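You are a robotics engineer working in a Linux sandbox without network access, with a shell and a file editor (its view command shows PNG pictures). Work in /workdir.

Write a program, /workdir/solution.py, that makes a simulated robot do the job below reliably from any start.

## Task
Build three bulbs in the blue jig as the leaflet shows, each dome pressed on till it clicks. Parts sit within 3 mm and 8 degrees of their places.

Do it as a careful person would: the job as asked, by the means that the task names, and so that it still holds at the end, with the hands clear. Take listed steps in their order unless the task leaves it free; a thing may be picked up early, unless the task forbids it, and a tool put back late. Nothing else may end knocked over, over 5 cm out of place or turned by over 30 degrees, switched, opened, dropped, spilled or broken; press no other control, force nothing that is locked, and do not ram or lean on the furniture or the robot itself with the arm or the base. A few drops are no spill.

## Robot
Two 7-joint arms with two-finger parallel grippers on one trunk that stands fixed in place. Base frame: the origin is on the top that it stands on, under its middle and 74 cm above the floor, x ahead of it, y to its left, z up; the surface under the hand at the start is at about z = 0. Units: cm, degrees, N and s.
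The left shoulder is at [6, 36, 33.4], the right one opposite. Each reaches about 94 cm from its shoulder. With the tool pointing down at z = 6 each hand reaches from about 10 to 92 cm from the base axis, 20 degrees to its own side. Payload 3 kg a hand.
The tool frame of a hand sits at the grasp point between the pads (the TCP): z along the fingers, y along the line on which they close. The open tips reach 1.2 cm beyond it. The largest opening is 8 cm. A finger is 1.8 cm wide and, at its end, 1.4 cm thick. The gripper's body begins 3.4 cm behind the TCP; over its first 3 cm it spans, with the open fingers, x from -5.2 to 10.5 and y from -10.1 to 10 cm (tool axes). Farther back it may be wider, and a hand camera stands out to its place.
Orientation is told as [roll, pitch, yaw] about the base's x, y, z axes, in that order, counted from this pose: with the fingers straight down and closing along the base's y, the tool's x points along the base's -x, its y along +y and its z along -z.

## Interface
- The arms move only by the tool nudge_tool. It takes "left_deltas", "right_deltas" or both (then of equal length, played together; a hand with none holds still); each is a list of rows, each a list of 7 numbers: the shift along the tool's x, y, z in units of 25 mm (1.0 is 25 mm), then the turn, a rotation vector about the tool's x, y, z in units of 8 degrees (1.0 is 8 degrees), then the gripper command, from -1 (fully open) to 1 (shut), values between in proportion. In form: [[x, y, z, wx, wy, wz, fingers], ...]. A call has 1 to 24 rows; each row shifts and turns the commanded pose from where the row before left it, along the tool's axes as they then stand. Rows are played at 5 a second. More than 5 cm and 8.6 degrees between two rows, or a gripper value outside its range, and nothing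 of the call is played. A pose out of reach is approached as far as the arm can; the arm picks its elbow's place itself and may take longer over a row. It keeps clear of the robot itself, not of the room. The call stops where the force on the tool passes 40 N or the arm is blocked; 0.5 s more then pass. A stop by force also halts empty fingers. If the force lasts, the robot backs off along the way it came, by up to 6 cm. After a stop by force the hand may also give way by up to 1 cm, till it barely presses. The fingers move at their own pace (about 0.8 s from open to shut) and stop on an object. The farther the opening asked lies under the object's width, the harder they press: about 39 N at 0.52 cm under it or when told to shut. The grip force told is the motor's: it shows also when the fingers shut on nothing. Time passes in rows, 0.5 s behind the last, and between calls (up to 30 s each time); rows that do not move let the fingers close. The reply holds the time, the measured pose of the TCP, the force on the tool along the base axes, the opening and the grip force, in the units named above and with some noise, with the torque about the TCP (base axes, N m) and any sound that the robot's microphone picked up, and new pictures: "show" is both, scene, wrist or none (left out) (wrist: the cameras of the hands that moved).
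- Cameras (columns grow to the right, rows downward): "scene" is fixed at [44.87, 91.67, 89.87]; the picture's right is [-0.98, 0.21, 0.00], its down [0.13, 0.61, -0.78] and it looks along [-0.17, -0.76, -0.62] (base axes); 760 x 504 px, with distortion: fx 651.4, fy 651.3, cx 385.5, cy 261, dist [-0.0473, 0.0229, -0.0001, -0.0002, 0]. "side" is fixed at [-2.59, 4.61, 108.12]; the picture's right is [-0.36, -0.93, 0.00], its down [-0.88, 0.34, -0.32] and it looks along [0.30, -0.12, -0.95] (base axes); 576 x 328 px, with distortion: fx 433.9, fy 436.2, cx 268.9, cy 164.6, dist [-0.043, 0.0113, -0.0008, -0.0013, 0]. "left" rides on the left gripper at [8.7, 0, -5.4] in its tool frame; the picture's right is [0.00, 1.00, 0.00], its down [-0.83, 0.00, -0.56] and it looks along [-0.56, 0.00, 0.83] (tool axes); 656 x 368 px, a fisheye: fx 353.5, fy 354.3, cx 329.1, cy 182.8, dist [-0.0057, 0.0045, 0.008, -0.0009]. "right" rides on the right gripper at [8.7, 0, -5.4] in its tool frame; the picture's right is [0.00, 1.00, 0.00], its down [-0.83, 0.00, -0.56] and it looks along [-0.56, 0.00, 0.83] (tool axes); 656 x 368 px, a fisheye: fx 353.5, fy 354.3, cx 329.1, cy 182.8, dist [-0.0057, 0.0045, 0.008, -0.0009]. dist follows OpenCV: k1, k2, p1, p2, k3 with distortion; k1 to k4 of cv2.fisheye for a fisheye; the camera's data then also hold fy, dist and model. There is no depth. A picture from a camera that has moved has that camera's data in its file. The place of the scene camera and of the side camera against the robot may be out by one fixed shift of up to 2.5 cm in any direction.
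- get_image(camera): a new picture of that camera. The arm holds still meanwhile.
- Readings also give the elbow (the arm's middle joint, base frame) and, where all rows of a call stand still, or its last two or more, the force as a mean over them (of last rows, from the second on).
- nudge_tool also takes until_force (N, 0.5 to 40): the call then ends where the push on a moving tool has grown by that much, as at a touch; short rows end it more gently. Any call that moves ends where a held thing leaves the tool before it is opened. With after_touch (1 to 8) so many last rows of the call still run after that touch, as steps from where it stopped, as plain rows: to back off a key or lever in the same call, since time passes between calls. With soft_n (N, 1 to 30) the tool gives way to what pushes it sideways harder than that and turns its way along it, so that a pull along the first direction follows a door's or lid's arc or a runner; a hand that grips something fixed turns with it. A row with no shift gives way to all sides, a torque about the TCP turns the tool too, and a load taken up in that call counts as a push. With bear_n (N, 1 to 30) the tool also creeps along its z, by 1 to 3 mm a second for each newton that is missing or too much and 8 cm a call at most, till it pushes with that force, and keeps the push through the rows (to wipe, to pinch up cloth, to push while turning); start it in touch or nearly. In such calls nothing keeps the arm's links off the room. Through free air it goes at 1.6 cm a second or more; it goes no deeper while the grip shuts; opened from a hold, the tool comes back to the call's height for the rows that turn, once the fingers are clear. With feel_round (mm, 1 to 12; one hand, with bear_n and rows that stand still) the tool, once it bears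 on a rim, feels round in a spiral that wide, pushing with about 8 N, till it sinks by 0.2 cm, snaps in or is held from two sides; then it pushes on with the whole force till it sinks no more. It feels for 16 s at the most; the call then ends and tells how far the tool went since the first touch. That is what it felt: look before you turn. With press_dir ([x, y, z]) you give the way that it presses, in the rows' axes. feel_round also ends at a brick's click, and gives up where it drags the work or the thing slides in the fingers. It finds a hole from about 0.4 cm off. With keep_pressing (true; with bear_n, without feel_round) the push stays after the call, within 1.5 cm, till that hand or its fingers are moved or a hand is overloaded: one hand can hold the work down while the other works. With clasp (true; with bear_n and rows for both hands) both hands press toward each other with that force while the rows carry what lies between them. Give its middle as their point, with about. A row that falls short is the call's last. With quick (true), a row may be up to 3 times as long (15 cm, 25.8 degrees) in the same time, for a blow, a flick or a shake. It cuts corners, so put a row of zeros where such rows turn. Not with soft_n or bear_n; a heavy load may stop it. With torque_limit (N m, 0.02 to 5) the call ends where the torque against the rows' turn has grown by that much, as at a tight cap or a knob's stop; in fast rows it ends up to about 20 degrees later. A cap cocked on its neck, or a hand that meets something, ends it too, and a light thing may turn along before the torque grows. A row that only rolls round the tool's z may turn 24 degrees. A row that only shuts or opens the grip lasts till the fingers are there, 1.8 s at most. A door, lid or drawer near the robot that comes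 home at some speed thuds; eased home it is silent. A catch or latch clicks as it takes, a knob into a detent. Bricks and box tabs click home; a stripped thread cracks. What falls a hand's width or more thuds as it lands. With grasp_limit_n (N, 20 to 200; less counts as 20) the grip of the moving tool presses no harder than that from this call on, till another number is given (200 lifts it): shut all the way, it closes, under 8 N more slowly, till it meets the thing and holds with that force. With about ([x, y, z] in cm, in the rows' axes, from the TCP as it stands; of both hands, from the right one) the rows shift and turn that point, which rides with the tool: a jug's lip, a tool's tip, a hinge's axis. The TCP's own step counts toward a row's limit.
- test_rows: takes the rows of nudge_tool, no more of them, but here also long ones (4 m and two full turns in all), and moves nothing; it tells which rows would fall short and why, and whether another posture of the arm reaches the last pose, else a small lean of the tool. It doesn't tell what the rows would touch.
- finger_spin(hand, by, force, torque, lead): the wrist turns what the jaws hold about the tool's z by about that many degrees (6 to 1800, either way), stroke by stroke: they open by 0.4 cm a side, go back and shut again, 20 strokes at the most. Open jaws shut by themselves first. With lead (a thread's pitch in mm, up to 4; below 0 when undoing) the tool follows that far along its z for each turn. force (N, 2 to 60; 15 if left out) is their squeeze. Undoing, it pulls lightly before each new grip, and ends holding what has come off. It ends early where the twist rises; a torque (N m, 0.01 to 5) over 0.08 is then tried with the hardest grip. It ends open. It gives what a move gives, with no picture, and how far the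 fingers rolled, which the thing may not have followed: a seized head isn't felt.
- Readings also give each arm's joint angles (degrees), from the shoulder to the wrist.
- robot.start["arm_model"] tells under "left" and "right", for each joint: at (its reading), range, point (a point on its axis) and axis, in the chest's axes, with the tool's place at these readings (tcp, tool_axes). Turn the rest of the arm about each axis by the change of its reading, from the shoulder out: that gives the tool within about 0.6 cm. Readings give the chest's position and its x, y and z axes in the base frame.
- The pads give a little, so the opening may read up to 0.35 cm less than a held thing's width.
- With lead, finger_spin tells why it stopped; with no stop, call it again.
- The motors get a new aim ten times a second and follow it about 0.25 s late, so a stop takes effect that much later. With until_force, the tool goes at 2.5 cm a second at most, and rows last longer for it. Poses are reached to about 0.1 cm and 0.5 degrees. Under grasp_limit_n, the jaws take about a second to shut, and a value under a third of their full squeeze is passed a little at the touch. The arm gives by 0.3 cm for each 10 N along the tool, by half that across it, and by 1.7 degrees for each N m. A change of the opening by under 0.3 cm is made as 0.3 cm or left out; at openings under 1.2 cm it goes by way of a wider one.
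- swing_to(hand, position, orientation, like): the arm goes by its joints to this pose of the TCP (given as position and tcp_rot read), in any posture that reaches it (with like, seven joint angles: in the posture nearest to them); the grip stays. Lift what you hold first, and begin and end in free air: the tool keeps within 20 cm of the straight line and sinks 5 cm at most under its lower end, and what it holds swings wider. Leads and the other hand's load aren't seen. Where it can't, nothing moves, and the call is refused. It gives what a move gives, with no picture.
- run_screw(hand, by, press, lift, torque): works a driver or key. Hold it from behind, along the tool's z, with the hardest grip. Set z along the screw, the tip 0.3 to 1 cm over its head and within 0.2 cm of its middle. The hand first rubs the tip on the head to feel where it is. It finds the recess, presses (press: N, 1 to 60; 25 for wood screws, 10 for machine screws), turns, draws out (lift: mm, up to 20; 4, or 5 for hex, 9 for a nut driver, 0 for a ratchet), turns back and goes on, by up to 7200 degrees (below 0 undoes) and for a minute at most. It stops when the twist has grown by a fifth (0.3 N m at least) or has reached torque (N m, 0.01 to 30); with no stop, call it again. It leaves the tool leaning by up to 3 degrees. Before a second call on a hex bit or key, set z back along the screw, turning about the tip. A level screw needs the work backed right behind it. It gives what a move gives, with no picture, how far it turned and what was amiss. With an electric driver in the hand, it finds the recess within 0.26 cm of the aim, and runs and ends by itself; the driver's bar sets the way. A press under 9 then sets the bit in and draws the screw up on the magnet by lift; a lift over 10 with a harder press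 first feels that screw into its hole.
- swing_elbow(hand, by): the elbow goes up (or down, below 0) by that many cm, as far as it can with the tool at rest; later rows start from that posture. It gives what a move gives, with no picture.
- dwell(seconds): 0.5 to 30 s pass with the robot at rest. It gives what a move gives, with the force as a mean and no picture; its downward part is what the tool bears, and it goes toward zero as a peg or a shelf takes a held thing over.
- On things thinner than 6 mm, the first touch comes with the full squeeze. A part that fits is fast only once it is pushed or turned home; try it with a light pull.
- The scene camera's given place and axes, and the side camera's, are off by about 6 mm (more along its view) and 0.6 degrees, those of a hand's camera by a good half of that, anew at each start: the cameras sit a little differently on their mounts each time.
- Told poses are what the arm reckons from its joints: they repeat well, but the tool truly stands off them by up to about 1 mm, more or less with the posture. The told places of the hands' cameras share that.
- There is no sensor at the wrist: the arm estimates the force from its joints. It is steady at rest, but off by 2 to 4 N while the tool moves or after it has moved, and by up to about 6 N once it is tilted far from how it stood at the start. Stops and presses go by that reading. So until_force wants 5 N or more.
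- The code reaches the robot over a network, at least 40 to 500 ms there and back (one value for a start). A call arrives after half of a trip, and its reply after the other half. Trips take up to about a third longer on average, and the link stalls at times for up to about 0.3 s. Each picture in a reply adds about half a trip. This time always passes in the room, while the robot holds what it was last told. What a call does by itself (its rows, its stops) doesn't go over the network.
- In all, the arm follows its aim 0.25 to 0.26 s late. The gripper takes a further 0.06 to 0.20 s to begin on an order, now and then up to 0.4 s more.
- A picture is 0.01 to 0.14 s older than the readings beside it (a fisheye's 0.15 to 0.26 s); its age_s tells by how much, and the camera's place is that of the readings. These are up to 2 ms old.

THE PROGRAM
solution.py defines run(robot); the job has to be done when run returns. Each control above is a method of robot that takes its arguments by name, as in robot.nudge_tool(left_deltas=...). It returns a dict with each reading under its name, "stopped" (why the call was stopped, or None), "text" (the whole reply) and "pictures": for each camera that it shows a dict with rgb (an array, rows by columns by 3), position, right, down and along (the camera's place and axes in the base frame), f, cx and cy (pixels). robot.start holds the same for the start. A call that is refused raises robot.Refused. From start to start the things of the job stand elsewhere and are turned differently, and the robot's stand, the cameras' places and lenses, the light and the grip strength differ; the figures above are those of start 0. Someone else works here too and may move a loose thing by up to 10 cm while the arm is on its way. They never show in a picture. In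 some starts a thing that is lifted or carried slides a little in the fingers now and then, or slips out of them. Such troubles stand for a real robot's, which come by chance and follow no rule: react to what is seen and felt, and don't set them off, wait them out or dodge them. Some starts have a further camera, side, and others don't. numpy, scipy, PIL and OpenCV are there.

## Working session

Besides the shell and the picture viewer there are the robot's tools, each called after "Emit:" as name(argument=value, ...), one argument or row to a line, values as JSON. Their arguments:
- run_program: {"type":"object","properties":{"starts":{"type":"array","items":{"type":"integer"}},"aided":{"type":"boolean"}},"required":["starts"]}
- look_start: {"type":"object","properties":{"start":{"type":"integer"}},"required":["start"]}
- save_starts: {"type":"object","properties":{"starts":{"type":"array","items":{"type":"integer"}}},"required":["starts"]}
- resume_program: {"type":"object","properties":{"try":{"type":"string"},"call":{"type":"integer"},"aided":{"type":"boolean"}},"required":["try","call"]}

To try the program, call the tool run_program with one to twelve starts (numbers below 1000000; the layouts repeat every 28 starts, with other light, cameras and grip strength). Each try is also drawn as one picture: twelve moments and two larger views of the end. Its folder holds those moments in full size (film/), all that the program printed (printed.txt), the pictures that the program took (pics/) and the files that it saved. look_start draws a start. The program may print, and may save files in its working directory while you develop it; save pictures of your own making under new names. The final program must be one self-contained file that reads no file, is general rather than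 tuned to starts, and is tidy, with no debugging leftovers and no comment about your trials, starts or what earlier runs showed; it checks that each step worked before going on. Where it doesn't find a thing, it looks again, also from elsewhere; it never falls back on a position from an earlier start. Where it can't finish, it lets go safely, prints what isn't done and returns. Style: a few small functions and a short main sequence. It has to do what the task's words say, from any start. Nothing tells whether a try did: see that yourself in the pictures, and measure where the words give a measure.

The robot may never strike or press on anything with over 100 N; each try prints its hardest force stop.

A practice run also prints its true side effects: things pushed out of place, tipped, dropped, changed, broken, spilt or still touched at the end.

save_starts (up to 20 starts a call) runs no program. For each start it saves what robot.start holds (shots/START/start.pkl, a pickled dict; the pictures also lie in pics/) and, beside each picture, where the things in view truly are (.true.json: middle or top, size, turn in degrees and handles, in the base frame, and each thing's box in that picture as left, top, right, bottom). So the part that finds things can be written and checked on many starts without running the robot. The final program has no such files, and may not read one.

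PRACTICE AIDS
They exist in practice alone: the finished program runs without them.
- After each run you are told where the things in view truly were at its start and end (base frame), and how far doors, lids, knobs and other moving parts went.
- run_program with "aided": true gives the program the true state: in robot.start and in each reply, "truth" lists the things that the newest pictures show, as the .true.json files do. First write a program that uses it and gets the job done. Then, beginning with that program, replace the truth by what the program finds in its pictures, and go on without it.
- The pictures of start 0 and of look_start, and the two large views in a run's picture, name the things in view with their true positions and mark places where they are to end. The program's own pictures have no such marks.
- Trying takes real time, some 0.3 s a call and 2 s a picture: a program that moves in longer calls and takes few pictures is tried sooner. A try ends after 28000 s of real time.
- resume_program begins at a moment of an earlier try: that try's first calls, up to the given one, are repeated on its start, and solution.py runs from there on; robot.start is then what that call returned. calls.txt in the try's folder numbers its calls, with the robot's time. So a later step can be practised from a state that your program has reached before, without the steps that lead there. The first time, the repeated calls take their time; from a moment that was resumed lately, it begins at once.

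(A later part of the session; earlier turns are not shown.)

View /workdir/dev/m1.png

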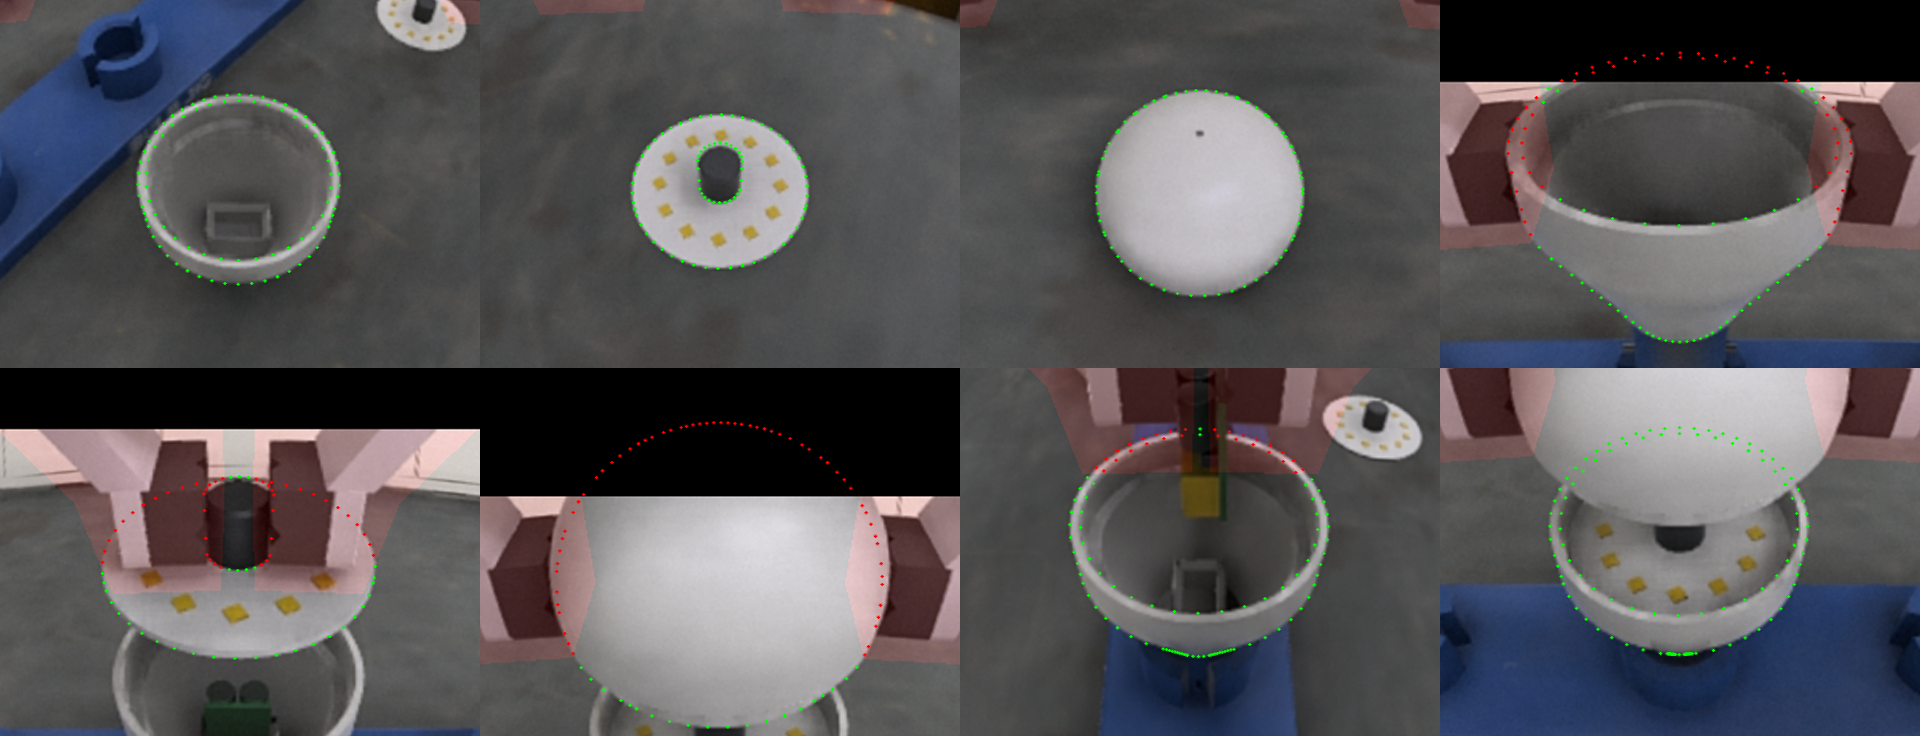

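```bash
cd /workdir && ls -la src dev && cat mk.sh && cat src/10_geom.py src/20_cam.py src/30_kin.py src/35_solids.py
```

```text
dev:
total 19416
drwxr-xr-x 2 agent agent    4096 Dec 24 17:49 .
drwxr-xr-x 8 agent agent    4096 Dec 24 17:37 ..
-rw-r--r-- 1 agent agent    2506 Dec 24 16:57 base.py
-rw-r--r-- 1 agent agent     312 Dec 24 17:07 cal0.npy
-rw-r--r-- 1 agent agent    1933 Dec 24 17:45 e10.py
-rw-r--r-- 1 agent agent    2811 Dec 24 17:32 e8.py
-rw-r--r-- 1 agent agent    2508 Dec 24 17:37 e9.py
-rw-r--r-- 1 agent agent     947 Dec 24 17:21 exp_common.py
-rw-r--r-- 1 agent agent     819 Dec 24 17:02 fk0.py
-rw-r--r-- 1 agent agent    2088 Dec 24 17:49 lib.py
-rw-r--r-- 1 agent agent 1349578 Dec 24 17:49 m1.png
-rw-r--r-- 1 agent agent 2717548 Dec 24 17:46 m2.png
-rw-r--r-- 1 agent agent    1872 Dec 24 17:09 m2.py
-rw-r--r-- 1 agent agent    1964 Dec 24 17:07 m_jig.py
-rw-r--r-- 1 agent agent    1971 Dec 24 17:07 m_parts.py
-rw-r--r-- 1 agent agent    2102 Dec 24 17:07 meas.py
-rw-r--r-- 1 agent agent    2240 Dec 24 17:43 mock.py
-rw-r--r-- 1 agent agent    1235 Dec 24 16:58 mont.py
-rw-r--r-- 1 agent agent 2130527 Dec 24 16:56 scenes0.png
-rw-r--r-- 1 agent agent 2065807 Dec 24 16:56 scenes1.png
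-rw-r--r-- 1 agent agent 2308108 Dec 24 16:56 scenes2.png
-rw-r--r-- 1 agent agent 2211159 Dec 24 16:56 scenes3.png
-rw-r--r-- 1 agent agent 2425038 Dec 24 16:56 scenes4.png
-rw-r--r-- 1 agent agent 2355070 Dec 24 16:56 scenes5.png
-rw-r--r-- 1 agent agent 2206472 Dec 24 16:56 scenes6.png
-rw-r--r-- 1 agent agent    1081 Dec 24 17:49 t_fit.py
-rw-r--r-- 1 agent agent     834 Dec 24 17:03 t_kin.py
-rw-r--r-- 1 agent agent     198 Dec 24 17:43 t_mock.py
-rw-r--r-- 1 agent agent    1242 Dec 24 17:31 t_near.py
-rw-r--r-- 1 agent agent    1161 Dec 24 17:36 t_pairs.py
-rw-r--r-- 1 agent agent     913 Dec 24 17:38 t_pairs2.py
-rw-r--r-- 1 agent agent     311 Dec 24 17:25 truth.py

src:
total 52
drwxr-xr-x 2 agent agent 4096 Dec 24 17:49 .
drwxr-xr-x 8 agent agent 4096 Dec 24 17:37 ..
-rw-r--r-- 1 agent agent 2237 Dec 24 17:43 10_geom.py
-rw-r--r-- 1 agent agent 3594 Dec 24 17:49 20_cam.py
-rw-r--r-- 1 agent agent 4904 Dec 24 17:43 30_kin.py
-rw-r--r-- 1 agent agent 3489 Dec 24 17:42 35_solids.py
-rw-r--r-- 1 agent agent 9597 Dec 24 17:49 40_arm.py
-rw-r--r-- 1 agent agent 5895 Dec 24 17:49 50_edges.py
-rw-r--r-- 1 agent agent 2166 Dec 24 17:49 55_shapes.py
#!/bin/bash
cd /workdir; cat src/*.py "$@" > solution.py; python3 -c "import ast;ast.parse(open('solution.py').read())"
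import cv2
import numpy as np
from scipy import ndimage
from scipy.optimize import least_squares
from scipy.sparse.csgraph import dijkstra
from scipy.spatial.transform import Rotation

# ---------------------------------------------------------------- geometry (cm, degrees)

X, Y, Z = np.eye(3)
DOWN = np.diag([-1.0, 1.0, -1.0])


def unit(v):
    return v / np.maximum(np.linalg.norm(v, axis=-1, keepdims=True), 1e-12)


def turn(axis, angle):
    """Rotation matrix (or a stack of them) about a unit axis."""
    return Rotation.from_rotvec(np.multiply.outer(np.radians(angle), axis)).as_matrix()


def pose(position=(0, 0, 0), rotation=None):
    T = np.eye(4)
    T[:3, 3] = position
    if rotation is not None:
        T[:3, :3] = rotation
    return T


def apply(T, points):
    return np.asarray(points) @ T[:3, :3].T + T[:3, 3]


def inv(T):
    return pose(-T[:3, :3].T @ T[:3, 3], T[:3, :3].T)


def shifted(T, by):
    return pose(by) @ T


def twist(v):
    """The pose given by a shift and a rotation vector in degrees."""
    return pose(v[:3], Rotation.from_rotvec(v[3:], degrees=True).as_matrix())


def rotvec(R):
    return Rotation.from_matrix(R).as_rotvec(degrees=True)


def gap(A, B):
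    """Distance and angle between two poses."""
    return np.linalg.norm(A[:3, 3] - B[:3, 3]), np.linalg.norm(rotvec(A[:3, :3].T @ B[:3, :3]))


def between(A, B, share):
    spin = Rotation.from_rotvec(share * rotvec(A[:3, :3].T @ B[:3, :3]), degrees=True)
    return pose(A[:3, 3] + share * (B[:3, 3] - A[:3, 3]), A[:3, :3] @ spin.as_matrix())


def pointing(yaw, lean=0.0):
    """The tool's axes, fingers down and camera behind as seen along yaw, the tips leaning toward the camera."""
    return turn(Z, yaw) @ DOWN @ turn(Y, lean)


def yaw_of(v):
    return np.degrees(np.arctan2(v[1], v[0]))


def tilt_of(T):
    return np.degrees(np.arccos(np.clip(T[2, 2], -1, 1)))


def wrap(angle, period=360):
    return (angle + period / 2) % period - period / 2


def circle(radius, z, n=48):
    a = np.arange(n) * 2 * np.pi / n
    return np.stack([radius * np.cos(a), radius * np.sin(a), np.full(n, z)], 1)


def grid(*axes):
    return np.stack(np.meshgrid(*axes, indexing='ij'), -1).reshape(-1, len(axes)).astype(float)


# ---------------------------------------------------------------- cameras

class View:
    """A picture with its camera. T is the camera's pose: x right, y down, z along."""

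    def __init__(self, picture):
        rgb = np.asarray(picture['rgb'], np.float32) + 1
        cast = np.median((rgb / rgb.mean(2, keepdims=True))[::4, ::4], (0, 1))
        self.rgb = rgb / cast * (80 / np.median(rgb[::4, ::4]))     # the top comes out a grey of about 80
        self.grey = self.rgb.mean(2)
        self.hidden = np.zeros(self.grey.shape, np.uint8)
        self.f = np.array([picture['f'], picture.get('fy', picture['f'])], float)
        self.c = np.array([picture['cx'], picture['cy']], float)
        self.k = np.array(picture.get('dist', np.zeros(5)), float)
        self.fisheye = picture.get('model') == 'fisheye'
        axes = np.array([picture['right'], picture['down'], picture['along']], float).T
        self.told = pose(picture['position'], Rotation.from_matrix(axes).as_matrix())
        self.T = self.told

    @property
    def eye(self):
        return self.T[:3, 3]

    def bend(self, theta):
        """Distance from the picture's centre, in focal lengths, of a ray at this angle."""
        k = self.k
        if self.fisheye:
            t = theta ** 2
            return theta * (1 + t * (k[0] + t * (k[1] + t * (k[2] + t * k[3]))))
        r = np.tan(np.minimum(theta, 1.1))
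        return r * (1 + r ** 2 * (k[0] + r ** 2 * k[1]))

    def project(self, points):
        p = (np.asarray(points) - self.T[:3, 3]) @ self.T[:3, :3]
        r = np.maximum(np.hypot(p[..., 0], p[..., 1]), 1e-9)
        theta = np.minimum(np.arctan2(r, p[..., 2]), 1.6)
        return p[..., :2] * (self.bend(theta) / r)[..., None] * self.f + self.c

    def rays(self, pixels):
        d = (np.asarray(pixels, float) - self.c) / self.f
        r = np.maximum(np.linalg.norm(d, axis=-1), 1e-9)
        angles = np.linspace(0, 1.4 if self.fisheye else 1.1, 600)
        theta = np.interp(r, self.bend(angles), angles)
        local = np.concatenate([d * (np.sin(theta) / r)[..., None], np.cos(theta)[..., None]], -1)
        return local @ self.T[:3, :3].T

    def on_level(self, pixels, z):
        """Where the rays through these pixels meet the level plane at height z."""
        d = self.rays(pixels)
        return self.T[:3, 3] + d * ((z - self.T[2, 3]) / np.minimum(d[..., 2], -1e-3))[..., None]

    def hide(self, points):
        """Marks the part of the picture that a thing with these corners covers."""
        pixels = np.clip(self.project(points), -500, 1500).round().astype(np.int32)
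        cv2.fillConvexPoly(self.hidden, cv2.convexHull(pixels), 1)

    def shows(self, pixels):
        x, y = np.moveaxis(np.round(pixels).astype(int), -1, 0)
        rows, columns = self.hidden.shape
        inside = (x > 1) & (x < columns - 2) & (y > 1) & (y < rows - 2)
        return inside & (self.hidden[y * inside, x * inside] == 0)

    def tint(self, weights):
        """How strongly each pixel leans to a colour, whatever its brightness."""
        smooth = cv2.GaussianBlur(self.rgb, (0, 0), 0.8)
        return smooth @ np.array(weights, np.float32) / (smooth.sum(2) + 40)


def sample(image, pixels):
    """The picture's values at (sub)pixels of any shape."""
    flat = np.asarray(pixels, np.float32).reshape(-1, 2)
    rows = np.resize(flat, (-(-len(flat) // 1024), 1024, 2))
    out = cv2.remap(image, rows, None, cv2.INTER_LINEAR, borderMode=cv2.BORDER_REPLICATE)
    return out.reshape((-1,) + image.shape[2:])[:len(flat)].reshape(pixels.shape[:-1] + image.shape[2:])


# ---------------------------------------------------------------- arm kinematics

class Chain:
    """An arm's kinematics, from robot.start['arm_model']. Joint angles are as read."""

    def __init__(self, model, chest):
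        points, axes = np.array(model['point']) + chest, unit(np.array(model['axis']))
        tcp = np.array(model['tcp']) + chest
        for j in range(6, -1, -1):      # stretch the arm straight up, where all readings are 0
            R = turn(axes[j], -model['at'][j])
            points[j + 1:] = (points[j + 1:] - points[j]) @ R.T + points[j]
            axes[j + 1:] = axes[j + 1:] @ R.T
            tcp = R @ (tcp - points[j]) + points[j]
        self.points, self.axes, self.tcp = points, np.round(axes), tcp
        self.shoulder = points[0]
        self.signs = self.axes.sum(1)
        self.low, self.high = np.array(model['range']).T

    def frames(self, q):
        """For postures q (n, 7): how each link has moved from the stretched arm (n, 7, 4, 4)."""
        q = np.atleast_2d(q)
        out = np.zeros((len(q), 7, 4, 4))
        T = np.eye(4)
        for j in range(7):
            step = np.tile(np.eye(4), (len(q), 1, 1))
            step[:, :3, :3] = turn(self.axes[j], q[:, j])
            step[:, :3, 3] = self.points[j] - step[:, :3, :3] @ self.points[j]
            T = out[:, j] = T @ step
        return out

    def tool(self, q):
        return self.frames(q)[:, 6] @ pose(self.tcp)

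    def balls(self, q):
        """The balls round the links (n, m, 4)."""
        F = self.frames(q)[:, LINK_BALLS[:, 0].astype(int)]
        centres = np.einsum('nmij,mj->nmi', F[..., :3, :3], LINK_BALLS[:, 1:4] + self.shoulder) + F[..., :3, 3]
        return np.concatenate([centres, np.broadcast_to(LINK_BALLS[:, 4:], centres.shape[:2] + (1,))], -1)

    def slack(self, q):
        """How far each posture keeps from the nearest end of a joint's range."""
        return np.minimum(q - self.low, self.high - q).min(-1)

    def postures(self, T, step=4.0):
        """The postures that reach T, in closed form for each of many angles of the last joint."""
        upper, fore = self.points[3] - self.points[0], self.points[4] - self.points[3]
        q7 = np.tile(np.arange(self.low[6], self.high[6], step), 2)
        R6 = T[:3, :3] @ turn(Z, -q7 * self.signs[6])
        reach = T[:3, 3] - R6 @ (self.tcp - self.points[4]) - self.shoulder
        with np.errstate(invalid='ignore', divide='ignore'):
            bend = np.arccos(((reach ** 2).sum(1) - upper @ upper - fore @ fore)
                             / (2 * np.linalg.norm(upper) * np.linalg.norm(fore)))
            q4 = np.degrees(bend + np.arctan2(upper[0], upper[2]) - np.arctan2(fore[0], fore[2]))
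            in4 = turn(Y, -np.nan_to_num(q4)) @ upper + fore
            in6 = np.einsum('nji,nj->ni', R6, reach)
            spread = np.arccos(in4[:, 2] / np.hypot(in6[:, 0], in6[:, 2]))
        q6 = np.degrees(np.repeat([1, -1], len(q7) // 2) * spread - np.arctan2(in6[:, 0], in6[:, 2]))
        ok = np.isfinite(q4 + q6)
        if not ok.any():
            return np.zeros((0, 7))
        q4, q6, q7, in4, in6, R6 = (a[ok] for a in (q4, q6, q7, in4, in6, R6))
        q5 = yaw_of(in4.T) - yaw_of(np.einsum('nij,nj->in', turn(Y, q6), in6))
        R3 = R6 @ turn(Y, -q6) @ turn(Z, -q5) @ turn(Y, -q4)
        q1, q3 = yaw_of(R3[:, :, 2].T), yaw_of([-R3[:, 2, 0], R3[:, 2, 1]])
        q2 = np.degrees(np.arccos(np.clip(R3[:, 2, 2], -1, 1)))
        q = np.vstack([np.stack([q1, q2, q3, q4, q5, q6, q7 * self.signs[6]], 1),
                       np.stack([q1 + 180, -q2, q3 + 180, q4, q5, q6, q7 * self.signs[6]], 1)]) * self.signs
        middle = (self.low + self.high) / 2
        q = wrap(q - middle) + middle
        return q[self.slack(q) > 0]

    def follow(self, q, T, lever=25.0, slack=1.0):
        """The postures near q (n, 7) that come nearest to T, and whether each of them gets there."""
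        q = np.array(q, float, ndmin=2)
        for _ in range(15):
            F = self.frames(q)
            tcp = F[:, 6, :3, :3] @ self.tcp + F[:, 6, :3, 3]
            spin = Rotation.from_matrix(T[..., :3, :3] @ F[:, 6, :3, :3].transpose(0, 2, 1)).as_rotvec()
            error = np.hstack([T[..., :3, 3] - tcp, lever * spin])
            size = np.linalg.norm(error, axis=1)
            if size.max() < 0.02:
                break
            axes = np.einsum('njab,jb->nja', F[..., :3, :3], self.axes)
            points = np.einsum('njab,jb->nja', F[..., :3, :3], self.points) + F[..., :3, 3]
            J = np.concatenate([np.cross(axes, tcp[:, None] - points), lever * axes], 2)
            error *= np.minimum(1, 5 / np.maximum(size, 1e-9))[:, None]
            pull = np.linalg.solve(J.transpose(0, 2, 1) @ J + 0.5 * np.eye(6), error[..., None])
            q = np.clip(q + np.degrees(J @ pull)[..., 0], self.low + slack, self.high - slack)
        return q, size < 0.1


# ---------------------------------------------------------------- solids and clearance

def box(T, x, y, z):
    """A box in the frame T, from its spans along the axes."""
    spans = np.array([x, y, z], float)
    return inv(T @ pose(spans.mean(1))), (spans[:, 1] - spans[:, 0]) / 2


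def drum(T, radius, z):
    """A cylinder round the z axis of the frame T."""
    return inv(T @ pose([0, 0, np.mean(z)])), np.array([radius, (z[1] - z[0]) / 2])


def clearance(balls, solids, cap=8.0):
    """How far each set of balls (..., n, 4: centre and radius) keeps from the solids, up to cap."""
    least = np.full(balls.shape[:-1], cap)
    centres = balls[..., :3].reshape(-1, 3)
    low, high = centres.min(0), centres.max(0)
    for to_solid, half in solids:
        middle = inv(to_solid)[:3, 3]
        if np.linalg.norm(middle - np.clip(middle, low, high)) > np.linalg.norm(half) + cap + 7:
            continue
        p = np.abs(apply(to_solid, balls[..., :3]))
        if len(half) == 2:
            p = np.stack([np.hypot(p[..., 0], p[..., 1]), p[..., 2]], -1)
        p -= half
        depth = np.linalg.norm(np.maximum(p, 0), axis=-1) + np.minimum(p.max(-1), 0)
        least = np.minimum(least, depth - balls[..., 3])
    return least.min(-1)


def balls_of(points, radius):
    return np.hstack([points, np.full((len(points), 1), radius)])


def carried(T, balls):
    """Balls moved by a pose or by each of a stack of poses."""
    centres = np.einsum('...ij,nj->...ni', T[..., :3, :3], balls[:, :3]) + T[..., None, :3, 3]
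    return np.concatenate([centres, np.broadcast_to(balls[:, 3:], centres.shape[:-1] + (1,))], -1)


PALM = np.vstack([
    balls_of(grid([-1.3, 1.3], np.linspace(-9.5, 9.5, 11), [-4.1]), 0.75),
    balls_of(grid([0], np.linspace(-8.2, 8.2, 7), [-5.8, -8.6]), 2.25),
    balls_of(grid([-4.3], [-0.8, 0.8], [-5.1, -7.0]), 1.05),
    balls_of(grid([9.3], [-0.6, 0.6], [-5.4]), 0.85),
    [[8.9, 0, -6.3, 1.8], [6, 0, -8, 1.5], [0, 0, -10.5, 3.3], [0, 0, -14, 4.6]],
    balls_of(grid([0], [-6.5, 6.5], [-13]), 2.6)])


def finger_balls(opening):
    pad = balls_of(grid([-0.55, 0.55], opening / 2 + np.array([0.35, 1.05]), [0.85, -0.2]), 0.4)
    root = balls_of(grid([0], [opening / 2 + 1.4], [-1.4, -2.6]), 1.2)
    return np.vstack([pad, root, pad * [1, -1, 1, 1], root * [1, -1, 1, 1]])


# Balls round the links of the stretched arm: link, place from the shoulder, radius.
LINK_BALLS = np.array([
    [0, 0, 0, -15, 6], [0, 0, 0, -8, 6.3], [0, 0, 0, 0, 6.3], [0, 0, 7, 0, 6], [0, 0, -7, 0, 6],
    [1, 0, 0, 8, 6.5], [1, 0, 0, 15, 6], [2, 0, 0, 21, 6], [2, 3, 0, 27, 6],
    [2, 8.25, 5.5, 31.6, 5.8], [2, 8.25, -5.5, 31.6, 5.8], [3, 4, 0, 37, 6], [3, 0, 0, 42, 5.7],
    [4, 0, 0, 48, 5.5], [4, 0, 0, 55, 6], [4, 0, 5, 62, 4], [4, 0, -5, 62, 4],
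    [4, 0, 6, 70, 5.3], [4, 0, -6, 70, 5.3], [4, 0, 0, 70, 5.3],
    [5, -8.8, 0, 68, 4.8], [5, -8.8, 0, 73, 4.8]], float)

def apart(balls, others):
    """The least gap between each set of balls (n, a, 4) and the others (n or 1, b, 4)."""
    offsets = balls[:, :, None, :3] - others[:, None, :, :3]
    return (np.sqrt((offsets ** 2).sum(-1)) - balls[:, :, None, 3] - others[:, None, :, 3]).min((1, 2))


def level(height):
    return box(pose(), (-30, 120), (-200, 200), (-20, height))


WALL = box(pose(), (74, 120), (-200, 200), (0, 150))
MAST = [drum(pose(), 5.3, (0, 6)), box(pose(), (-12, 7.6), (-3.4, 3.4), (5, 11)),
        box(pose([0, 0, 10], turn(Y, -10)), (-7, 1), (-2.5, 2.5), (0, 110))]
```

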